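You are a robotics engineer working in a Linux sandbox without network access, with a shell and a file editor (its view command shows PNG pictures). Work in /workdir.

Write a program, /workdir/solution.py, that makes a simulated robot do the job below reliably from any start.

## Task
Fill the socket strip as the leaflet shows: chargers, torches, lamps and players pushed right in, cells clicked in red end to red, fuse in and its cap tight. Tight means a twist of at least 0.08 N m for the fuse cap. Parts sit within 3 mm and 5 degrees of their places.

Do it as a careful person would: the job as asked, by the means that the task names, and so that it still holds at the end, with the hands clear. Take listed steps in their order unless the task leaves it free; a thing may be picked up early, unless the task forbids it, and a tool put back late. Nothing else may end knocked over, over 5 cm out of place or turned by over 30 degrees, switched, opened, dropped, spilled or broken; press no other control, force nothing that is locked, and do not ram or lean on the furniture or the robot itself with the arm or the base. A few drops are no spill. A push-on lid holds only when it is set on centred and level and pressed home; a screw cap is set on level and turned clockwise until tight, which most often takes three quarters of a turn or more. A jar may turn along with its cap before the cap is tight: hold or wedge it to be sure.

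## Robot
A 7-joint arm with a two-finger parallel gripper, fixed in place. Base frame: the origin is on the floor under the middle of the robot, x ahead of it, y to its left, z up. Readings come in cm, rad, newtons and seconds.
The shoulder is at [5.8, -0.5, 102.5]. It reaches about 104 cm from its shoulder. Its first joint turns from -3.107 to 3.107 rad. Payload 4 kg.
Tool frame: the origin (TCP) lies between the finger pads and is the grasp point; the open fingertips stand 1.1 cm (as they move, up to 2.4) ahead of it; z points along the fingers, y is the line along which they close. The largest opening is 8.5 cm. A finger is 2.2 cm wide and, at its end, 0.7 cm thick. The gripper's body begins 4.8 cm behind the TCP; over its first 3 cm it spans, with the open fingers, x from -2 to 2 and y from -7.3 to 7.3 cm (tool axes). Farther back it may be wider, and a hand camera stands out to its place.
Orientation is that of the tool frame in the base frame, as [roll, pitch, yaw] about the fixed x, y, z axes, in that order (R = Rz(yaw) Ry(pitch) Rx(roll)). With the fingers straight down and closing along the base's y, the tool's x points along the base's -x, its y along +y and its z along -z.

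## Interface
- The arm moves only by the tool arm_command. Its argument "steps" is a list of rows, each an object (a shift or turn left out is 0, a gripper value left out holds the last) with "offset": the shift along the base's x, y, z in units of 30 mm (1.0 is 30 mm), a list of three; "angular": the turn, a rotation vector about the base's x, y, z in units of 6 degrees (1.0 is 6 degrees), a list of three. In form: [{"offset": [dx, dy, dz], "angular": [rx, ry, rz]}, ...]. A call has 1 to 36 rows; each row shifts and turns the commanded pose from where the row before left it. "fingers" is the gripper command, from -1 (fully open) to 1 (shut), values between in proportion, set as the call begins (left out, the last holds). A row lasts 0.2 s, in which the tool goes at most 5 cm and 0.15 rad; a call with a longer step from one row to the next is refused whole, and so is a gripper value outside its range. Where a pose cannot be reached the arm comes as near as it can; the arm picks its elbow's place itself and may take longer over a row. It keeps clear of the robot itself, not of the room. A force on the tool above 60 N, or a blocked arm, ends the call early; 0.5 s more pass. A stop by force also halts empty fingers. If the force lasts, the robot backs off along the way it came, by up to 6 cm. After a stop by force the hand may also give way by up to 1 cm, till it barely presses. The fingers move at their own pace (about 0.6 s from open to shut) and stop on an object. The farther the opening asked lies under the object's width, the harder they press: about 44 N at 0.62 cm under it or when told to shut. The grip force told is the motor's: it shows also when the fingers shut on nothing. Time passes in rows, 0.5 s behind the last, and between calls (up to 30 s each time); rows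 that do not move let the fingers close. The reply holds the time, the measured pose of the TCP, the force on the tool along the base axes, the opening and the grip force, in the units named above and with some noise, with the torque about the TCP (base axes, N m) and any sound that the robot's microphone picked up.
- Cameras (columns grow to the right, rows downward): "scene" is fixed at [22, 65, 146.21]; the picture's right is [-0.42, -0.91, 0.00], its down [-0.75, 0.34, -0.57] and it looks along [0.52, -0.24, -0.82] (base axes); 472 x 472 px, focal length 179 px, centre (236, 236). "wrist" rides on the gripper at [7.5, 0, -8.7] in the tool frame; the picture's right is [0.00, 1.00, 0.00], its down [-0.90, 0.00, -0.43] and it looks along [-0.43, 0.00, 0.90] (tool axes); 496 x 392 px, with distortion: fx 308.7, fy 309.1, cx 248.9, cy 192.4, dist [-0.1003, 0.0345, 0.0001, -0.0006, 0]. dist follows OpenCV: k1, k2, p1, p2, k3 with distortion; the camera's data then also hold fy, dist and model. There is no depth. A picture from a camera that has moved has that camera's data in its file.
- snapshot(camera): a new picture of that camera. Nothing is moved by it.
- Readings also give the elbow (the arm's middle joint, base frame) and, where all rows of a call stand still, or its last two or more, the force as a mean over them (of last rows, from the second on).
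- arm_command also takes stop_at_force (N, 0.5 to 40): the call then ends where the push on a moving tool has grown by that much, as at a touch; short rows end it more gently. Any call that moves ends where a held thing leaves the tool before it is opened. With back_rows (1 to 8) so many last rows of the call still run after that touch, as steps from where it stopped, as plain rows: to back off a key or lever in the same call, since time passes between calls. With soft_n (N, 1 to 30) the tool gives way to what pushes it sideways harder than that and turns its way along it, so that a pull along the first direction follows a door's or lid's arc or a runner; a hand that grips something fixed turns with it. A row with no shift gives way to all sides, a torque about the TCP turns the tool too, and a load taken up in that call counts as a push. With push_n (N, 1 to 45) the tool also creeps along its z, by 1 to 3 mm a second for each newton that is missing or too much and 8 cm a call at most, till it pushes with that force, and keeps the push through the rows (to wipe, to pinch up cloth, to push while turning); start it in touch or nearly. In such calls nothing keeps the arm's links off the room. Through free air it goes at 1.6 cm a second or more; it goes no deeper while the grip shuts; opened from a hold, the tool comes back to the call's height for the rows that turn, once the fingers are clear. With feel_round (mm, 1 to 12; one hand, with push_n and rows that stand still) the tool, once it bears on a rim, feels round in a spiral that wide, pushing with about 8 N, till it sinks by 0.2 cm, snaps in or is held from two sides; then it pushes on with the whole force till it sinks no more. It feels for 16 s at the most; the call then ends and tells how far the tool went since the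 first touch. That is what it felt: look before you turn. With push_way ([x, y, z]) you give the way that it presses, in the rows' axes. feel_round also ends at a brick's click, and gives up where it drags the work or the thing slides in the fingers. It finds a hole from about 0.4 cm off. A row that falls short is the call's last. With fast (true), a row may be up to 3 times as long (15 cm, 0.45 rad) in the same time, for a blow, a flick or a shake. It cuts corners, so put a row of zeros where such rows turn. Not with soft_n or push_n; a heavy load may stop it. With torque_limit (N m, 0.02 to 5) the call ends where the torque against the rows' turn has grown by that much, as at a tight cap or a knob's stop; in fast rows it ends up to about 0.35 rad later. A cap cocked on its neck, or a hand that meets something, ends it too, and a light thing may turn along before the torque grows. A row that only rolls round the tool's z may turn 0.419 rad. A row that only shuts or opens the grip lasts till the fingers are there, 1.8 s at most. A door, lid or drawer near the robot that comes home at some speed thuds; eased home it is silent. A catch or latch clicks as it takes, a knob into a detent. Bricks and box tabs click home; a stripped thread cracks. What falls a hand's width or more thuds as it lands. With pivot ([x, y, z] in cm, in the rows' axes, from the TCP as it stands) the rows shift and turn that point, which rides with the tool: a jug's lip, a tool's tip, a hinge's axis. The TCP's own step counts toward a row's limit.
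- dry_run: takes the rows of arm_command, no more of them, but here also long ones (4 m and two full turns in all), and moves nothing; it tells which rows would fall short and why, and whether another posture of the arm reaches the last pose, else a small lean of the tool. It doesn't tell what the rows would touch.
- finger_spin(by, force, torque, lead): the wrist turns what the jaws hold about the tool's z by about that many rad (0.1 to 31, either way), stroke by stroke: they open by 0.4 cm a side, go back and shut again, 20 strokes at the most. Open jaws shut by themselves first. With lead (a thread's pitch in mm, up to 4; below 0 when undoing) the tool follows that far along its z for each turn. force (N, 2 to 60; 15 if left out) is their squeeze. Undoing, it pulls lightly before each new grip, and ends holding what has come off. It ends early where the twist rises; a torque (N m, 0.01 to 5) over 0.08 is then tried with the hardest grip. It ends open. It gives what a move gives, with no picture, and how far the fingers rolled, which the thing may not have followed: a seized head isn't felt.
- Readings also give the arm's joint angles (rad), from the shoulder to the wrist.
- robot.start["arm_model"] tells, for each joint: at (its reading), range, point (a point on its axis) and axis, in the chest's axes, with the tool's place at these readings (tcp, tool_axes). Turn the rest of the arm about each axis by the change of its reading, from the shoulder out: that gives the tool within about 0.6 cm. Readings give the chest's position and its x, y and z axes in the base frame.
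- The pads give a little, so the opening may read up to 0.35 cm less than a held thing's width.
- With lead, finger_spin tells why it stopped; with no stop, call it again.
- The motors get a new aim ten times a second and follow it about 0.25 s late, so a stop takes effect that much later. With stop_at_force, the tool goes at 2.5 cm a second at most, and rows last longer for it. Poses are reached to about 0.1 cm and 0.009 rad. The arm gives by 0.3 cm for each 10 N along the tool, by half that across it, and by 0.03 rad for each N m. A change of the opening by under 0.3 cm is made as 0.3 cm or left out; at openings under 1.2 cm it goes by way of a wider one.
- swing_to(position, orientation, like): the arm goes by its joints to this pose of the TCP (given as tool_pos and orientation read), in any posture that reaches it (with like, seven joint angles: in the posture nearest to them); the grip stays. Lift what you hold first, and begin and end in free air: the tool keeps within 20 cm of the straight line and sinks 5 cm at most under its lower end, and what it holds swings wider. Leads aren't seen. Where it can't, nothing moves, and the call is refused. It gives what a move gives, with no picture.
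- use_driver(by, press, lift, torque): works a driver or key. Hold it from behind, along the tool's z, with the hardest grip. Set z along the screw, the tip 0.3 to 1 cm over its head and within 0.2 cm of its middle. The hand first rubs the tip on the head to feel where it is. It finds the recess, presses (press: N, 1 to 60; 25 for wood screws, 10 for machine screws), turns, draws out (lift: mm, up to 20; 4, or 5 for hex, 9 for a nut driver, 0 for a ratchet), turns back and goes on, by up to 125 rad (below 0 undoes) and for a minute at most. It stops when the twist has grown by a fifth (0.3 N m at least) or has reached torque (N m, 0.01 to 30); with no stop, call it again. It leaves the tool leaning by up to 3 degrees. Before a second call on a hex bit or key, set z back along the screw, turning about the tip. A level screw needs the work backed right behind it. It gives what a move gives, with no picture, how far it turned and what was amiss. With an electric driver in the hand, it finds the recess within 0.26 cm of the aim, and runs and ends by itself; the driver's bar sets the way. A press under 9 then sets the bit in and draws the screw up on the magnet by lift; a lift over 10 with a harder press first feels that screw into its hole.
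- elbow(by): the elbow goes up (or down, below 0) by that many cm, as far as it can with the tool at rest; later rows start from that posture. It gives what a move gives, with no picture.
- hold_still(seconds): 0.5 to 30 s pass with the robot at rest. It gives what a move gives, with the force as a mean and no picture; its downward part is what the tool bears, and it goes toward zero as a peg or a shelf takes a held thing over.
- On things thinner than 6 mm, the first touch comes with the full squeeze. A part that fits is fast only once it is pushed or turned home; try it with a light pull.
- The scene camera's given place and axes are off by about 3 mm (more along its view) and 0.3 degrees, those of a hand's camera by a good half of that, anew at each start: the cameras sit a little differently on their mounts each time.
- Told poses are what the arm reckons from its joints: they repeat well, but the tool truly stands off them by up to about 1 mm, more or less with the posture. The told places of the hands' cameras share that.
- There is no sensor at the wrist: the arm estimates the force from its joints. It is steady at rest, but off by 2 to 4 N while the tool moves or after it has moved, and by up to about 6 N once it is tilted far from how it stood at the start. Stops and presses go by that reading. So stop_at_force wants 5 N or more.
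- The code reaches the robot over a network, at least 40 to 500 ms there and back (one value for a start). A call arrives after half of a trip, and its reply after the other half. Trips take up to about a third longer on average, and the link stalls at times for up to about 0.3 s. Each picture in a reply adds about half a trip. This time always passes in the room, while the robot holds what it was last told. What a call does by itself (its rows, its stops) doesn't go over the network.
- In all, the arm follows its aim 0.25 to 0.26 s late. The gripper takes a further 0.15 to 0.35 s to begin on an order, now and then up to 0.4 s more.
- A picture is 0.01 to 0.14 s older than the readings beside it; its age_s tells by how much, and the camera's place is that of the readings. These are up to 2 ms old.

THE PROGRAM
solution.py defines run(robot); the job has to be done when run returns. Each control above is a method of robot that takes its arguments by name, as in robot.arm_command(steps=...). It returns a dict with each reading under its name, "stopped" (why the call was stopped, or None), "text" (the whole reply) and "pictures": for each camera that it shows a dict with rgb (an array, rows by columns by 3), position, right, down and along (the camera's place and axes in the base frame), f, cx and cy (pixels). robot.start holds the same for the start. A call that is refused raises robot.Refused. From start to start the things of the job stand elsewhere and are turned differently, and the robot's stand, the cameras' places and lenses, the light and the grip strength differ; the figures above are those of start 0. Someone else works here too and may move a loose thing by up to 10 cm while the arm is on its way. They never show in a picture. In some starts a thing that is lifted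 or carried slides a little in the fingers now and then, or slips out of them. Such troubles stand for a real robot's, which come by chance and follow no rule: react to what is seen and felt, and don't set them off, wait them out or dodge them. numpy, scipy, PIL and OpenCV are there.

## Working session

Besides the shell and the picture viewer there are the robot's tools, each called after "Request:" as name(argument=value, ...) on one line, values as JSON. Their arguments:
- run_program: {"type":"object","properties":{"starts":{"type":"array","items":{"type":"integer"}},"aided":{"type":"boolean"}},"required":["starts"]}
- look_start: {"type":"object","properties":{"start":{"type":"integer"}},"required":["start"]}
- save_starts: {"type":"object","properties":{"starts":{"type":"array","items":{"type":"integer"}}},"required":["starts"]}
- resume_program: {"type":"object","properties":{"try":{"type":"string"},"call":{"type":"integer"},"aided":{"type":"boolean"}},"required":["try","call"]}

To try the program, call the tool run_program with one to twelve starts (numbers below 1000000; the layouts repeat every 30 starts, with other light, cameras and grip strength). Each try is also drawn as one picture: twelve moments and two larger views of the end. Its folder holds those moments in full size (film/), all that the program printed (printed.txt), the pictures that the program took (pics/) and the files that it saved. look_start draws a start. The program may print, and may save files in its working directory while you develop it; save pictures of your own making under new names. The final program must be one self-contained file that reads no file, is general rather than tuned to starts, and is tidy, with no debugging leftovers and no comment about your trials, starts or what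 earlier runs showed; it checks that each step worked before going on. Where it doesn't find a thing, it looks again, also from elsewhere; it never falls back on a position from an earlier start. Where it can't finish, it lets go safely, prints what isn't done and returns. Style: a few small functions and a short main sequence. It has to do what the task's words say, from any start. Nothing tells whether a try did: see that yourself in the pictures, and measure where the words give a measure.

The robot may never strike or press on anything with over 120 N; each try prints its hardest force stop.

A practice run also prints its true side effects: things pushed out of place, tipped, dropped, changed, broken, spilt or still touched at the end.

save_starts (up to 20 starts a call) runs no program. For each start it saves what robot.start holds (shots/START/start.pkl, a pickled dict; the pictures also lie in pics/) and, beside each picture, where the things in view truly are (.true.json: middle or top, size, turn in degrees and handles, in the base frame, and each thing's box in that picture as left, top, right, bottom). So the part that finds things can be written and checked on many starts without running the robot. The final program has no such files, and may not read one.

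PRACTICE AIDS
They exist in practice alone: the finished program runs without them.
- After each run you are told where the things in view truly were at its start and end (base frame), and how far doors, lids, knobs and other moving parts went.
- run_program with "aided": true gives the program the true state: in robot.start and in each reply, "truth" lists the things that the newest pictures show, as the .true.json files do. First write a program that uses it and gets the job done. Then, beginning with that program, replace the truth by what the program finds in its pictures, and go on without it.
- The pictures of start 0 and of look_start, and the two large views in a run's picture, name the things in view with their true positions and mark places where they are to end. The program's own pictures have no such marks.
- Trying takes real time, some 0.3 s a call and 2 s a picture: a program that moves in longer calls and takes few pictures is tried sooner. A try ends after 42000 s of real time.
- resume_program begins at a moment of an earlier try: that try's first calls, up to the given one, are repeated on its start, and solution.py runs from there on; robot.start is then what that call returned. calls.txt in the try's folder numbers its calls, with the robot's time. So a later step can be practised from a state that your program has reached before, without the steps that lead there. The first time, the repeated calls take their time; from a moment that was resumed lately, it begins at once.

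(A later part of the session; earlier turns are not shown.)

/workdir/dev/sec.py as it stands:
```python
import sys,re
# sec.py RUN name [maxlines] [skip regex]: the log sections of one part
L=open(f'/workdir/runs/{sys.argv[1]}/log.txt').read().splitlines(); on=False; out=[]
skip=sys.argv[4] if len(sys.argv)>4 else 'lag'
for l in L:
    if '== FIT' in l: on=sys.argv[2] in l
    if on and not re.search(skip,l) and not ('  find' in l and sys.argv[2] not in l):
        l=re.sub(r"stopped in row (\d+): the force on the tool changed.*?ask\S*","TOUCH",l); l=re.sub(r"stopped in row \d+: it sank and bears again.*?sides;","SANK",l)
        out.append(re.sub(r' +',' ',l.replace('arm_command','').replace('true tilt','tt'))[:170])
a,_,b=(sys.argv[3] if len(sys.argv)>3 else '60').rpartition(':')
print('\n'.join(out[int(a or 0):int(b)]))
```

Request:
run_program(starts=[18,19,20,21,22,23], aided=true)

```text
start 18: the program ran to its end; ended at 1155 s after 627 calls; force stops 0; side effects: none; picture: runs/033_start18/film.png
truly, at the start (base frame, cm): fuse middle [48.8, 18.4, 75.1], turned -45.0 degrees; black usb charger middle [37.6, 41.6, 76.7], turned -45.0 degrees; red usb torch middle [21.9, 45.3, 77.1], turned -45.0 degrees; green usb lamp middle [11.3, 55.9, 77.7], turned -45.0 degrees; teal cell charger middle [60.3, 19.7, 75.6], turned 82.0 degrees; rechargeable cell middle [39.8, 30.6, 74.9], turned -45.0 degrees; rechargeable cell middle [36.5, 27.4, 74.9], turned 135.0 degrees; white usb charger middle [22.9, 56.3, 76.7], turned -45.0 degrees; blue usb player middle [25.4, 41.7, 76.9], turned -45.0 degrees; yellow usb torch middle [14.1, 45.5, 73.8], turned 9.0 degrees; purple cell charger middle [30.2, 49.0, 76.9], turned -45.0 degrees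; rechargeable cell middle [45.7, 24.5, 74.9], turned 135.0 degrees; rechargeable cell middle [42.7, 21.5, 74.9], turned -45.0 degrees; grey usb charger middle [45.0, 34.2, 76.7], turned -45.0 degrees; pink usb player middle [29.0, 38.2, 76.9], turned -45.0 degrees; orange usb lamp middle [18.4, 48.8, 77.7], turned -45.0 degrees
truly, at the end (base frame, cm): black usb charger middle [34.8, 57.8, 77.7], turned -45.0 degrees; red usb torch middle [33.9, 58.8, 83.2], turned -45.0 degrees; green usb lamp middle [35.9, 56.8, 83.9], turned -44.0 degrees; teal cell charger middle [40.6, 52.1, 77.9], turned -45.0 degrees; rechargeable cell middle [41.6, 53.1, 80.5], turned -45.0 degrees; rechargeable cell middle [39.5, 51.0, 80.5], turned -44.0 degrees; white usb charger middle [46.4, 46.2, 77.7], turned -45.0 degrees; blue usb player middle [45.5, 47.2, 83.0], turned -45.0 degrees; yellow usb torch middle [47.4, 45.2, 83.2], turned -45.0 degrees; purple cell charger middle [52.2, 40.5, 77.9], turned -45.0 degrees; rechargeable cell middle [53.3, 41.6, 80.6], turned -45.0 degrees; rechargeable cell middle [51.2, 39.5, 80.6], turned -45.0 degrees; grey usb charger middle [58.0, 34.6, 77.7], turned -45.0 degrees; pink usb player middle [57.1, 35.6, 83.0], turned -44.0 degrees; orange usb lamp middle [59.1, 33.5, 83.8], turned 136.0 degrees; fuse cap middle [28.5, 64.1, 78.1], turned 178.0 degrees
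All parts are in.

start 19: the program ran to its end; ended at 1615 s after 773 calls; force stops 0; side effects: none; picture: runs/033_start19/film.png
truly, at the start (base frame, cm): fuse middle [66.5, 14.9, 75.1], turned -45.0 degrees; black usb charger middle [55.3, 38.1, 76.7], turned -45.0 degrees; red usb torch middle [41.9, 44.9, 73.8], turned -39.0 degrees; green usb lamp middle [29.0, 52.3, 77.7], turned -45.0 degrees; teal cell charger middle [72.9, 18.9, 76.8], turned -114.0 degrees; rechargeable cell middle [57.5, 27.1, 74.9], turned -45.0 degrees; rechargeable cell middle [54.2, 23.9, 74.9], turned 135.0 degrees; white usb charger middle [42.1, 57.2, 76.7], turned 72.0 degrees; blue usb player middle [43.1, 38.2, 76.9], turned -45.0 degrees; yellow usb torch middle [31.5, 42.9, 73.8], turned 3.0 degrees; purple cell charger middle [50.0, 43.1, 76.9], turned -47.0 degrees; rechargeable cell middle [63.3, 21.0, 74.9], turned 135.0 degrees; rechargeable cell middle [60.4, 18.0, 74.9], turned -45.0 degrees; grey usb charger middle [62.6, 30.7, 76.7], turned -45.0 degrees; pink usb player middle [46.7, 34.7, 76.9], turned -45.0 degrees; orange usb lamp middle [36.0, 45.3, 77.7], turned -45.0 degrees
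truly, at the end (base frame, cm): black usb charger middle [52.5, 54.3, 77.7], turned -45.0 degrees; teal cell charger middle [58.2, 48.5, 77.9], turned -45.0 degrees; rechargeable cell middle [68.8, 35.9, 80.5], turned -45.0 degrees; white usb charger middle [64.1, 42.7, 77.7], turned -45.0 degrees; yellow usb torch middle [65.1, 41.7, 83.2], turned -45.0 degrees; purple cell charger middle [69.8, 36.9, 77.9], turned -45.0 degrees; rechargeable cell middle [57.2, 47.5, 80.5], turned -45.0 degrees; grey usb charger middle [75.7, 31.1, 77.7], turned -45.0 degrees; fuse cap middle [46.1, 60.6, 78.1], turned -74.0 degrees; leaflet middle [77.4, 59.3, 86.3], turned -58.0 degrees
All parts are in.

start 20: the program ran to its end; ended at 1635 s after 825 calls; force stops 0; side effects: none; picture: runs/033_start20/film.png
truly, at the start (base frame, cm): fuse middle [59.4, 21.9, 75.1], turned -45.0 degrees; black usb charger middle [48.2, 45.1, 76.7], turned -45.0 degrees; red usb torch middle [32.5, 48.8, 77.1], turned -45.0 degrees; green usb lamp middle [21.9, 59.4, 77.7], turned -45.0 degrees; teal cell charger middle [66.9, 28.5, 76.9], turned 145.0 degrees; rechargeable cell middle [50.4, 34.1, 74.9], turned -45.0 degrees; rechargeable cell middle [47.2, 30.9, 74.9], turned 135.0 degrees; white usb charger middle [33.5, 59.8, 76.7], turned -45.0 degrees; blue usb player middle [36.0, 45.3, 76.9], turned -45.0 degrees; yellow usb torch middle [26.4, 61.6, 73.8], turned 114.0 degrees; purple cell charger middle [42.2, 50.7, 76.9], turned 145.0 degrees; rechargeable cell middle [56.3, 28.0, 74.9], turned 135.0 degrees; rechargeable cell middle [53.3, 25.0, 74.9], turned -45.0 degrees; grey usb charger middle [57.8, 39.5, 76.6], turned -31.0 degrees; pink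 usb player middle [39.6, 41.7, 76.9], turned -45.0 degrees; orange usb lamp middle [29.0, 52.3, 77.7], turned -45.0 degrees
truly, at the end (base frame, cm): black usb charger middle [45.4, 61.3, 77.7], turned -45.0 degrees; red usb torch middle [44.4, 62.3, 83.2], turned -47.0 degrees; green usb lamp middle [46.4, 60.4, 83.8], turned -45.0 degrees; teal cell charger middle [51.2, 55.6, 77.9], turned -45.0 degrees; rechargeable cell middle [63.9, 45.1, 80.5], turned -45.0 degrees; rechargeable cell middle [50.2, 54.6, 80.5], turned -45.0 degrees; white usb charger middle [57.0, 49.7, 77.7], turned -45.0 degrees; blue usb player middle [56.1, 50.8, 83.0], turned -45.0 degrees; yellow usb torch middle [58.0, 48.8, 83.2], turned 135.0 degrees; purple cell charger middle [62.8, 44.0, 77.9], turned -45.0 degrees; rechargeable cell middle [52.3, 56.7, 80.5], turned -45.0 degrees; rechargeable cell middle [61.8, 43.0, 80.6], turned -45.0 degrees; grey usb charger middle [68.6, 38.1, 77.7], turned -45.0 degrees; pink usb player middle [67.7, 39.1, 83.0], turned -45.0 degrees; orange usb lamp middle [69.6, 37.2, 83.8], turned -45.0 degrees; fuse cap middle [39.1, 67.7, 78.1], turned 5.0 degrees
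All parts are in.

start 21: the program ran to its end; ended at 1280 s after 659 calls; force stops 0; side effects: none; picture: runs/033_start21/film.png
truly, at the start (base frame, cm): fuse middle [55.9, 11.3, 75.1], turned -45.0 degrees; black usb charger middle [44.7, 34.5, 76.7], turned -45.0 degrees; red usb torch middle [32.3, 24.4, 73.8], turned -135.0 degrees; green usb lamp middle [18.4, 48.8, 77.7], turned -45.0 degrees; teal cell charger middle [59.3, 19.9, 76.9], turned -45.0 degrees; rechargeable cell middle [46.9, 23.5, 74.9], turned -45.0 degrees; rechargeable cell middle [43.8, 20.1, 74.9], turned 135.0 degrees; white usb charger middle [31.2, 48.5, 76.7], turned 5.0 degrees; blue usb player middle [32.5, 34.7, 76.9], turned -45.0 degrees; yellow usb torch middle [19.0, 42.1, 73.8], turned -60.0 degrees; purple cell charger middle [37.2, 41.9, 76.9], turned -45.0 degrees; rechargeable cell middle [52.7, 17.4, 74.9], turned 135.0 degrees; rechargeable cell middle [49.8, 14.4, 74.9], turned -45.0 degrees; grey usb charger middle [52.0, 27.2, 76.7], turned -45.0 degrees; pink usb player middle [36.1, 31.1, 76.9], turned -45.0 degrees; orange usb lamp middle [25.4, 41.7, 77.7], turned -45.0 degrees
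truly, at the end (base frame, cm): black usb charger middle [41.9, 50.7, 77.7], turned -45.0 degrees; red usb torch middle [40.9, 51.7, 83.2], turned -45.0 degrees; green usb lamp middle [42.9, 49.8, 83.8], turned -45.0 degrees; teal cell charger middle [47.6, 45.0, 78.0], turned -45.0 degrees; rechargeable cell middle [48.7, 46.1, 80.6], turned -45.0 degrees; rechargeable cell middle [46.6, 44.0, 80.6], turned -45.0 degrees; white usb charger middle [53.5, 39.1, 77.7], turned -45.0 degrees; blue usb player middle [52.5, 40.1, 83.0], turned -45.0 degrees; yellow usb torch middle [54.5, 38.2, 83.2], turned -43.0 degrees; purple cell charger middle [59.2, 33.4, 77.9], turned -45.0 degrees; rechargeable cell middle [60.3, 34.5, 80.5], turned -45.0 degrees; rechargeable cell middle [58.2, 32.4, 80.5], turned -45.0 degrees; grey usb charger middle [65.1, 27.5, 77.7], turned -45.0 degrees; pink usb player middle [64.1, 28.5, 83.0], turned -45.0 degrees; orange usb lamp middle [66.1, 26.5, 83.8], turned 135.0 degrees; fuse cap middle [35.5, 57.1, 78.1], turned 132.0 degrees
All parts are in.

start 22: the program ran to its end; ended at 1361 s after 756 calls; force stops 0; side effects: none; picture: runs/033_start22/film.png
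truly, at the start (base frame, cm): black usb charger middle [39.4, 40.3, 76.7], turned -32.0 degrees; red usb torch middle [25.5, 31.0, 73.7], turned -135.0 degrees; green usb lamp middle [14.8, 52.3, 77.7], turned -45.0 degrees; teal cell charger middle [60.7, 21.9, 76.9], turned 120.0 degrees; rechargeable cell middle [43.3, 27.1, 74.9], turned -45.0 degrees; rechargeable cell middle [40.1, 23.9, 74.9], turned 135.0 degrees; white usb charger middle [29.3, 55.1, 76.7], turned -157.0 degrees; blue usb player middle [29.0, 38.2, 76.9], turned -45.0 degrees; yellow usb torch middle [19.1, 39.5, 73.8], turned -38.0 degrees; purple cell charger middle [33.7, 45.5, 76.9], turned -45.0 degrees; rechargeable cell middle [49.2, 21.0, 74.9], turned 135.0 degrees; rechargeable cell middle [46.2, 18.0, 74.9], turned -45.0 degrees; grey usb charger middle [48.5, 30.7, 76.7], turned -45.0 degrees; pink usb player middle [32.5, 34.7, 76.9], turned -45.0 degrees; orange usb lamp middle [21.9, 45.3, 77.7], turned -45.0 degrees; fuse cap middle [53.4, 9.2, 74.9], turned 168.0 degrees
truly, at the end (base frame, cm): black usb charger middle [38.4, 54.3, 77.7], turned -45.0 degrees; red usb torch middle [37.4, 55.3, 83.2], turned -44.0 degrees; green usb lamp middle [39.4, 53.3, 83.8], turned -45.0 degrees; teal cell charger middle [44.1, 48.5, 77.9], turned -45.0 degrees; rechargeable cell middle [56.8, 38.0, 80.5], turned -45.0 degrees; rechargeable cell middle [43.1, 47.5, 80.5], turned -45.0 degrees; white usb charger middle [50.0, 42.7, 77.7], turned -45.0 degrees; blue usb player middle [49.0, 43.7, 83.0], turned -45.0 degrees; yellow usb torch middle [51.0, 41.7, 83.2], turned 135.0 degrees; purple cell charger middle [55.7, 36.9, 77.9], turned -45.0 degrees; rechargeable cell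 middle [45.2, 49.6, 80.5], turned -45.0 degrees; rechargeable cell middle [54.7, 35.9, 80.5], turned -45.0 degrees; grey usb charger middle [61.6, 31.1, 77.7], turned -45.0 degrees; pink usb player middle [60.6, 32.1, 83.0], turned -44.0 degrees; orange usb lamp middle [62.6, 30.1, 83.8], turned 135.0 degrees; fuse cap middle [32.0, 60.6, 78.1], turned -98.0 degrees
All parts are in.

start 23: the program ran to its end; ended at 1187 s after 632 calls; force stops 0; side effects: none; picture: runs/033_start23/film.png
truly, at the start (base frame, cm): fuse middle [52.3, 21.9, 75.1], turned -45.0 degrees; black usb charger middle [41.1, 45.1, 76.7], turned -45.0 degrees; red usb torch middle [25.4, 48.8, 77.1], turned -45.0 degrees; green usb lamp middle [14.8, 59.4, 77.7], turned -45.0 degrees; teal cell charger middle [55.8, 30.5, 76.9], turned -45.0 degrees; rechargeable cell middle [44.0, 33.3, 74.9], turned -44.0 degrees; rechargeable cell middle [40.5, 30.5, 74.9], turned 134.0 degrees; white usb charger middle [28.0, 61.1, 76.7], turned -156.0 degrees; blue usb player middle [29.0, 45.3, 76.9], turned -45.0 degrees; yellow usb torch middle [16.7, 53.0, 73.8], turned 138.0 degrees; purple cell charger middle [33.7, 52.6, 76.9], turned -45.0 degrees; rechargeable cell middle [49.2, 28.0, 74.9], turned 135.0 degrees; rechargeable cell middle [46.2, 25.0, 74.9], turned -45.0 degrees; grey usb charger middle [48.5, 37.8, 76.7], turned -45.0 degrees; pink usb player middle [32.5, 41.7, 76.9], turned -45.0 degrees; orange usb lamp middle [21.9, 52.3, 77.7], turned -45.0 degrees
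truly, at the end (base frame, cm): black usb charger middle [38.4, 61.3, 77.7], turned -45.0 degrees; red usb torch middle [37.4, 62.3, 83.2], turned -46.0 degrees; teal cell charger middle [44.1, 55.6, 77.9], turned -45.0 degrees; rechargeable cell middle [56.8, 45.1, 80.5], turned -45.0 degrees; rechargeable cell middle [54.7, 42.9, 80.5], turned -45.0 degrees; white usb charger middle [50.0, 49.7, 77.7], turned -45.0 degrees; blue usb player middle [49.0, 50.7, 83.0], turned -45.0 degrees; yellow usb torch middle [51.0, 48.8, 83.2], turned -45.0 degrees; purple cell charger middle [55.7, 44.0, 77.9], turned -45.0 degrees; rechargeable cell middle [45.2, 56.7, 80.5], turned -45.0 degrees; rechargeable cell middle [43.1, 54.6, 80.5], turned -45.0 degrees; grey usb charger middle [61.6, 38.1, 77.7], turned -45.0 degrees; pink usb player middle [60.6, 39.2, 83.0], turned -45.0 degrees; orange usb lamp middle [62.5, 37.3, 83.8], turned 135.0 degrees; fuse cap middle [32.0, 67.7, 78.1], turned -153.0 degrees; leaflet middle [57.7, 66.2, 86.3], turned -38.0 degrees
All parts are in.
```

```bash
cd /workdir; for s in 18 19 20 21 22 23; do echo "== $s"; grep -h "PRINT\|PRESS HOME\|MAKE ROOM\|SLID\|END" runs/033_start$s/log.txt | cut -c1-170; done; cat dev/endpos.py | head -20; python dev/endpos.py 033_start{18,19,20,21,22,23}
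```

```text
== 18
1155 PRINT All parts are in.
1155 END cpu 113 setbacks {}
== 19
1388 PRINT yellow torch: the arm was stopped on its way (stopped in row 6: the held thing left the tool; the commanded pose is now the measured one)
1388 PRINT yellow torch: it slipped out of the fingers
1536   PRESS HOME blue player True [ 0.  0.  0.  0. -4.  0.]
1615 PRINT All parts are in.
1615 END cpu 133 setbacks {'yellow torch': 1}
== 20
 154 PRINT fuse cap: it has been moved
1405 PRINT yellow torch: the arm was stopped on its way (stopped in row 13: the held thing left the tool; the commanded pose is now the measured one)
1405 PRINT yellow torch: it slipped out of the fingers
1563   PRESS HOME blue player True [ 0.    0.    0.    2.   -4.   -0.07]
1635 PRINT All parts are in.
1635 END cpu 159 setbacks {'fuse cap': 1, 'yellow torch': 1}
== 21
1230   PRESS HOME green lamp True [0. 0. 0. 0. 4. 0.]
1280 PRINT All parts are in.
1280 END cpu 114 setbacks {}
== 22
 582 PRINT cell 1: the arm was stopped on its way (stopped in row 5: the held thing left the tool; the commanded pose is now the measured one)
 582 PRINT cell 1: it slipped out of the fingers
 782   MAKE ROOM
1361 PRINT All parts are in.
1361 END cpu 138 setbacks {'cell 1': 2}
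== 23
1187 PRINT All parts are in.
1187 END cpu 111 setbacks {}
# endpos.py RUN... : true end places of the gadgets and cells against their chargers (aided runs)
exec(open('/workdir/dev/lib.py').read())
for run in sys.argv[1:]:
    m=meta(run)[-1]; B=inverse(m['bench']); T={t['name'].split()[0]:t for t in m['truth']}; s=''
    for host,pair in PORTS.items():
        for c,x in zip(pair,PORT_X):
            d=apply(B,T[c]['centre'])-apply(B,T[host]['centre'])-[x,0,0]; s+=' %s(%.2f,%.2f,%.1f t%d)'%(c[:3],*d,T[c]['tilt'])
    print(run,s)
033_start18  red(0.06,0.07,5.5 t0) gre(0.08,0.07,6.2 t0) blu(0.06,0.07,5.3 t0) yel(0.01,0.00,5.5 t1) pin(0.06,0.07,5.3 t0) ora(0.16,0.00,6.1 t2)
033_start19  red(0.06,-0.07,5.5 t0) gre(0.01,-0.00,6.1 t0) blu(0.06,0.07,5.3 t1) yel(0.01,-0.00,5.5 t1) pin(-0.01,0.00,5.3 t0) ora(0.09,0.07,6.1 t1)
033_start20  red(-0.01,0.00,5.5 t0) gre(-0.06,0.07,6.1 t0) blu(-0.01,0.14,5.3 t1) yel(-0.06,0.07,5.5 t1) pin(0.06,0.07,5.3 t0) ora(-0.06,0.07,6.1 t0)
033_start21  red(-0.01,-0.00,5.5 t0) gre(-0.06,0.07,6.1 t1) blu(-0.01,-0.00,5.3 t0) yel(-0.06,0.07,5.5 t1) pin(-0.01,-0.00,5.3 t0) ora(0.01,0.00,6.1 t0)
033_start22  red(-0.01,-0.00,5.5 t0) gre(0.02,0.00,6.1 t1) blu(-0.01,-0.00,5.3 t0) yel(0.02,0.00,5.5 t1) pin(-0.01,-0.00,5.3 t0) ora(0.02,0.00,6.1 t1)
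033_start23  red(-0.01,0.00,5.5 t0) gre(-0.06,0.07,6.1 t0) blu(-0.01,0.00,5.3 t0) yel(-0.06,0.07,5.5 t1) pin(-0.08,0.07,5.3 t0) ora(-0.20,0.07,6.1 t2)
```

View /workdir/runs/033_start19/film.png

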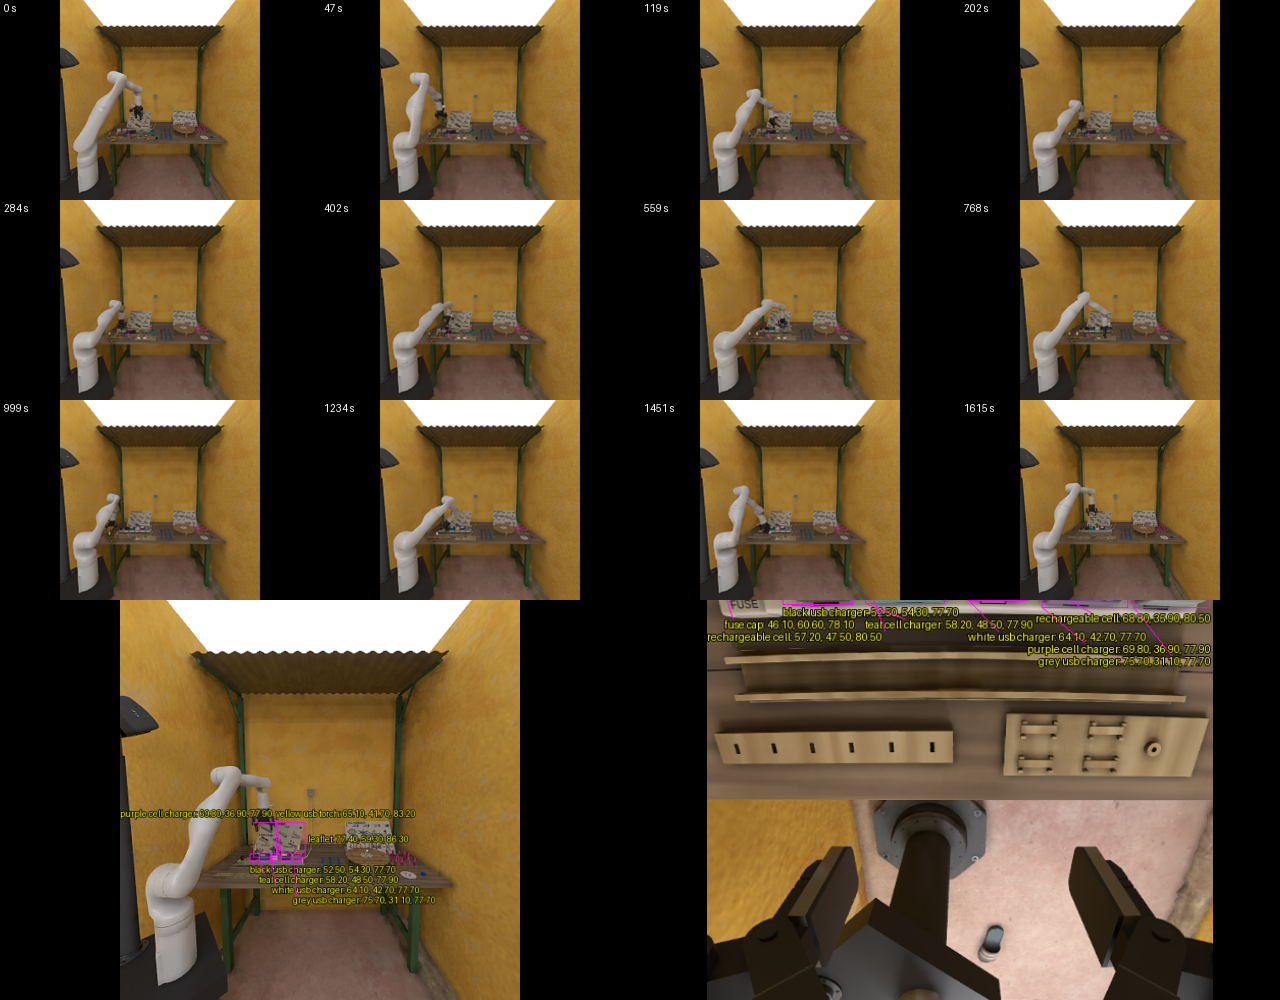

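```bash
cd /workdir; for s in 19 20; do python dev/sec.py 033_start$s "yellow torch" 34 'glimpse|tap|elbow' | cut -c1-150; echo; done;  python dev/sec.py 033_start22 "cell 1" 40 'glimpse|tap|elbow'| cut -c1-150
```

```text
1285 == FIT yellow torch #612 view 136
1297 find yellow torch 0.81 at [-20.27 -13.38 0.8 ] tilt 85 err [-0.1 0.02 -0. ] tt 85 views [137, 138]
1297 plan [-21.27 -14.49 3.06] lean 35 slant 0 yaw -132 w 2.0 askew 0 -> [-3.61 -8.5 1.6 0. 0. 0. ] 1.7s
1308 in_view 0.63 yellow torch at [-20.27 -13.38 0.8 ] tilt 85 err [-0.1 0.02 -0. ] tt 85 view 139
1314 lower True off [-0.02 -0.02 -0.04] 0.1 F -1.5 J [ 1.41 0.83 -0.02 1.94 1.27 0.65 0.63]
1318 hold 0.54 best 0.54 at 0.1 w 1.99 at [-20.29 -13.35 3.79] tilt 85 err [ 0.03 0.05 -0.01] tt 85 view 140
1329 hold 0.47 best 0.47 at -0.2 w 1.99 at [-3.64 -8.47 6.59] tilt 0 err [ 0.27 -0.01 0.09] tt 0 view 141
1329 put [-1.51 -8.5 5.87] lean 50 slant 0 yaw -180
1334 lower False off [0.04 0.04 1.05] 0.1 F -0.6 J [ 0.14 1.15 -0.28 1.18 -0.51 1.33 2.29]
1352 press 6.01/-1 6.00/8 5.97/13 end 6.02/-1 
1358 == FIT yellow torch #648 view 141
1370 find yellow torch 0.85 at [-3.6 -8.59 4.1 ] tilt 0 err [ 0.02 0.02 -0.1 ] tt 0 views [142, 143]
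1370 plan [-3.6 -8.96 8.95] lean 10 slant -0 yaw 89 w 2.1 askew 0 -> goal 0.2s
1376 in_view 0.53 yellow torch at [-3.6 -8.59 4.1 ] tilt 0 err [ 0.02 0.02 -0.1 ] tt 0 view 144
1382 lower True off [ 0.02 0.06 -0.01] 0.1 F -0.6 J [ 0.89 0.68 0.3 1.72 -0.37 0.62 0.4 ]
1386 hold 0.45 best 0.45 at 0.0 w 2.07 at [-3.57 -8.57 6.58] tilt 0 err [ 0.06 0.03 -0.02] tt 1 view 145
1386 #662 z 14.18 F [-1.7, 1.0, -1.1] Tz 0.14 w 0.0 stopped in row 6: the held thing left the tool; the commanded pose is 
1388 PRINT yellow torch: the arm was stopped on its way (stopped in row 6: the held thing left the tool; the commanded pose is now the measured one)
1388 PRINT yellow torch: it slipped out of the fingers
1393 == FIT yellow torch #665 view 145
1393 == SURVEY #665
1430 find yellow torch 0.84 at [ 1.66 -5.98 0.8 ] tilt 85 err [-0.03 0.01 -0. ] tt 85 views [154, 155]
1430 plan [ 2.81 -6.94 3.06] lean 35 slant -0 yaw 140 w 2.0 askew 0 -> [-8.61 -8.5 1.6 0. 0. 0. ] 2.0s
1438 in_view 0.75 yellow torch at [ 1.66 -5.98 0.8 ] tilt 85 err [-0.03 0.01 -0. ] tt 85 view 156
1444 lower True off [ 0.05 0.07 -0.06] 0.2 F 0.0 J [-0.02 0.99 -0.48 1.66 -0.46 0.49 1.83]
1448 hold 0.56 best 0.56 at 0.2 w 1.99 at [ 1.69 -5.95 4.79] tilt 85 err [ 0.01 0.04 -0.01] tt 85 view 157
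1454 hold 0.46 best 0.46 at -0.1 w 1.99 at [-8.57 -8.45 6.56] tilt 0 err [-0.07 0.08 -0.04] tt 0 view 158
1454 put [-10.67 -8.5 5.83] lean 50 slant -0 yaw 180
1460 lower True off [-0.04 0.05 0.01] 0.5 F -1.0 J [1.52 1.16 0.55 1.28 0.31 1.16 1. ]
1465 == FIT yellow torch #701 view 158
1476 find yellow torch 0.77 at [-8.65 -8.49 4.09] tilt 1 err [ 0.06 -0.03 -0.01] tt 0 views [159, 160]
1476 plan [-8.66 -8.81 8.94] lean 9 slant 0 yaw 90 w 2.1 askew 0 -> goal 0.2s
1480 in_view 0.52 yellow torch at [-8.65 -8.49 4.09] tilt 1 err [ 0.06 -0.03 -0.01] tt 0 view 161
1487 lower True off [-0.05 0. -0.02] 0.2 F -0.6 J [ 1.11 0.71 0.49 1.72 -0.52 0.67 0.42]

1327 == FIT yellow torch #674 view 142
1339 find yellow torch 0.73 at [-27.01 -3.78 0.8 ] tilt 85 err [0.03 0.08 0. ] tt 85 views [143, 144]
1339 plan [-26.99 -3.36 2.27] lean 5 slant 5 yaw 68 w 6.9 askew 0 -> [ 30.2 3.2 1.05 35.18 84.92 -35.18] 2.3s
1346 in_view 0.69 yellow torch at [-27.01 -3.78 0.8 ] tilt 85 err [0.03 0.08 0. ] tt 85 view 145
1352 lower True off [ 0.03 0.08 -0.01] 0.1 F -1.9 J [ 1.33 1.17 0.18 0.83 -0.11 1.22 -0.81]
1356 hold 0.62 best 0.62 at 0.1 w 6.92 at [-26.98 -3.81 4.78] tilt 85 err [0.06 0.05 0.08] tt 85 view 146
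1365 hold 0.68 best 0.68 at 0.1 w 6.92 at [32.13 1.43 3.05] tilt 90 err [0.05 0.05 0.05] tt 90 view 147
1365 put [32.35 1.75 2.59] lean 0 slant 0 yaw 45
1369 lower True off [-0.03 0.03 0.05] 0.2 F 1.3 J [ 0.39 1.26 0.2 0.59 -0.2 1.29 -0.27]
1374 == FIT yellow torch #695 view 147
1379 find yellow torch 0.83 at [31.98 1.4 0.8 ] tilt 85 err [ 0.12 0.09 -0. ] tt 85 views [148, 149]
1379 plan [33.03 0.33 3.06] lean 35 slant 0 yaw 134 w 2.0 askew 0 -> [-8.61 -8.5 1.6 0. 0. 0. ] 1.9s
1389 in_view 0.70 yellow torch at [31.98 1.4 0.8 ] tilt 85 err [ 0.12 0.09 -0. ] tt 85 view 150
1395 lower True off [-0.04 -0.03 -0.01] 0.4 F 0.9 J [-0.12 1.26 -0.52 0.91 -0.15 0.99 1.6 ]
1398 hold 0.62 best 0.62 at 0.2 w 1.99 at [31.92 1.35 2.83] tilt 85 err [0.06 0.04 0.03] tt 85 view 151
1402 #710 z 8.33 F [0.1, -0.3, -1.6] Tz -0.12 w 0.0 stopped in row 13: the held thing left the tool; the commanded pose is 
1405 PRINT yellow torch: the arm was stopped on its way (stopped in row 13: the held thing left the tool; the commanded pose is now the measured one)
1405 PRINT yellow torch: it slipped out of the fingers
1410 == FIT yellow torch #713 view 151
1410 == SURVEY #713
1450 find yellow torch 0.79 at [-6.13 -9.3 2.33] tilt 87 err [ 0.12 0.07 -0.07] tt 85 views [160, 161]
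1450 plan [ -4.78 -10.1 4.55] lean 37 slant 0 yaw -30 w 2.0 askew 0 -> [-8.61 -8.5 1.6 0. 0. 0. ] 2.3s
1463 in_view 0.55 yellow torch at [-6.13 -9.3 2.33] tilt 87 err [ 0.12 0.07 -0.07] tt 85 view 162
1470 lower True off [-0.02 0.06 -0.03] 0.3 F 2.6 J [ 0.79 0.84 0.32 1.92 -1.46 0.84 -0.64]
1473 hold 0.59 best 0.59 at 0.0 w 1.99 at [-6.03 -9.28 4.38] tilt 87 err [ 0.08 0.09 -0.02] tt 85 view 163
1482 hold 0.44 best 0.44 at -0.2 w 1.99 at [-8.71 -8.56 6.66] tilt 0 err [0.01 0.03 0.16] tt 1 view 164
1482 put [-10.71 -8.5 5.79] lean 50 slant 0 yaw 0
1488 lower True off [-0.07 -0. 0.17] 0.2 F 1.2 J [ 1.57 1.23 0.45 1.01 0.31 1.42 -2.21]
1493 == FIT yellow torch #754 view 164
1505 find yellow torch 0.72 at [-8.59 -8.49 4.15] tilt 1 err [ 0.07 0.04 -0.05] tt 0 views [165, 166]
1505 plan [-8.64 -8.2 9.1 ] lean 10 slant 1 yaw 90 w 2.1 askew 0 -> goal 0.2s
1511 in_view 0.48 yellow torch at [-8.59 -8.49 4.15] tilt 1 err [ 0.07 0.04 -0.05] tt 0 view 167
1517 lower True off [-0.05 -0.02 -0.02] 0.3 F -0.2 J [ 0.9 0.71 -0.16 1.64 0.25 0.65 -0.42]
1520 hold 0.46 best 0.46 at 0.0 w 2.07 at [-8.57 -8.41 6.66] tilt 1 err [ 0.08 0.11 -0.04] tt 1 view 168

 560 == FIT cell 1 #292 view 63
 568 find cell 1 0.92 at [ 9.38 -6.22 1.88] tilt 90 err [ 0.02 0.09 -0.02] tt 8 views [64, 65]
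 568 plan [ 9.35 -6.22 3.97] lean 0 slant 0 yaw -0 w 1.4 askew 0 -> goal 0.4s
 572 in_view 0.68 cell 1 at [ 9.38 -6.22 1.88] tilt 90 err [ 0.02 0.09 -0.02] tt 8 view 66
 578 lower True off [-0.04 0.03 -0.04] 0.1 F 1.6 J [ 0.85 0.75 0.33 1.81 -0.37 0.64 -1.09]
 580 hold 0.55 best 0.55 at 0.1 w 1.4 at [ 9.36 -6.13 3.97] tilt 90 err [ 0.01 0.04 -0.03] tt 8 view 67
 580 #305 z 7.82 F [-1.2, -0.6, 1.0] Tz -0.01 w 0.0 stopped in row 5: the held thing left the tool; the commanded pose is 
 582 PRINT cell 1: the arm was stopped on its way (stopped in row 5: the held thing left the tool; the commanded pose is now the measured one)
 582 PRINT cell 1: it slipped out of the fingers
 772 == FIT cell 1 #415 view 96
 782 find cell 1 0.77 at [ 7.89 -3.83 0.71] tilt 90 err [-0.11 0.01 0.01] tt 56 views [97, 98]
 782 MAKE ROOM
 782 SHOVE [11.63 -3.83 2.99] lean 0 slant 0 yaw 0 by [-7. 0. 0.] 2.7s
 803 lower True off [ 0.04 -0.02 0.01] 0.6 F 0.6 J [ 0.72 0.8 0.21 1.7 -0.23 0.67 -1.18]
 810 == FIT cell 1 #431 view 98
 820 find cell 1 0.80 at [ 0.86 -3.74 0.71] tilt 90 err [-0.07 0.11 0.01] tt 56 views [99, 100]
 820 plan [ 0.85 -3.74 2.72] lean 0 slant 0 yaw 90 w 4.9 askew 0 -> [ 9.4 -10.75 1.87 0. 90. 0. ] 0.9s
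 825 in_view 0.68 cell 1 at [ 0.86 -3.74 0.71] tilt 90 err [-0.07 0.11 0.01] tt 56 view 101
 831 lower True off [-0. -0.05 -0.03] 0.3 F 2.5 J [ 0.69 0.8 -0.19 1.73 0.25 0.63 -0.24]
 834 hold 0.53 best 0.53 at 0.1 w 5.0 at [ 0.86 -3.65 5.21] tilt 90 err [0.06 0.06 0.01] tt 56 view 102
 837 hold 0.51 best 0.51 at 0.1 w 5.0 at [ 9.33 -10.78 3.87] tilt 90 err [-0.03 0.06 0.07] tt 56 view 103
 837 put [ 9.4 -10.83 3.88] lean 0 slant 0 yaw 90
 840 lower True off [0.04 0. 0.13] 0.4 F 5.4 J [ 0.46 0.69 -0.21 1.95 0.26 0.53 -0.06]
 844 == FIT cell 1 #451 view 103
 849 find cell 1 0.84 at [ 9.34 -10.69 1.81] tilt 90 err [-0.09 0.08 -0.09] tt 56 views [104, 105]
 849 plan [ 9.32 -10.69 3.9 ] lean 0 slant 0 yaw 0 w 1.4 askew 0 -> goal 0.2s
 855 in_view 0.68 cell 1 at [ 9.34 -10.69 1.81] tilt 90 err [-0.09 0.08 -0.09] tt 56 view 106
 860 lower True off [ 0.08 0.01 -0.04] 0.2 F 1.4 J [ 0.7 0.68 0.13 1.96 -0.16 0.52 -1.23]
 863 hold 0.53 best 0.53 at 0.0 w 1.4 at [ 9.35 -10.69 3.86] tilt 90 err [-0.01 0.01 -0.04] tt 56 view 107
 866 hold 0.55 best 0.55 at 0.0 w 1.4 at [11.15 11.09 10.46] tilt 90 err [-0.03 0. -0.04] tt 56 view 108
 866 put [11.13 11. 9.5 ] lean 0 slant 0 yaw 0
 871 lower True off [ 0.06 -0.05 0.43] 0.3 F 6.1 J [ 0.71 0.97 0.15 1.01 -0.13 1.17 -1.35]
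 871 #468 z 9.46 F [-2.4, -0.5, 8.7] Tz 0.17 w 1.4 {'heard': 'snap'}
 874 press 9.46/9 end 9.46/-2 snap
 887 find cell 1 1.14 at [11.07 11.02 7.46] tilt 90 err [-0.11 0.08 -0.04] tt 57 views [109, 110]
 887 confirmed cell 1 at [11.08 11. 7.47] tilt 90 err [-0.1 0.06 -0.03] tt 57
```

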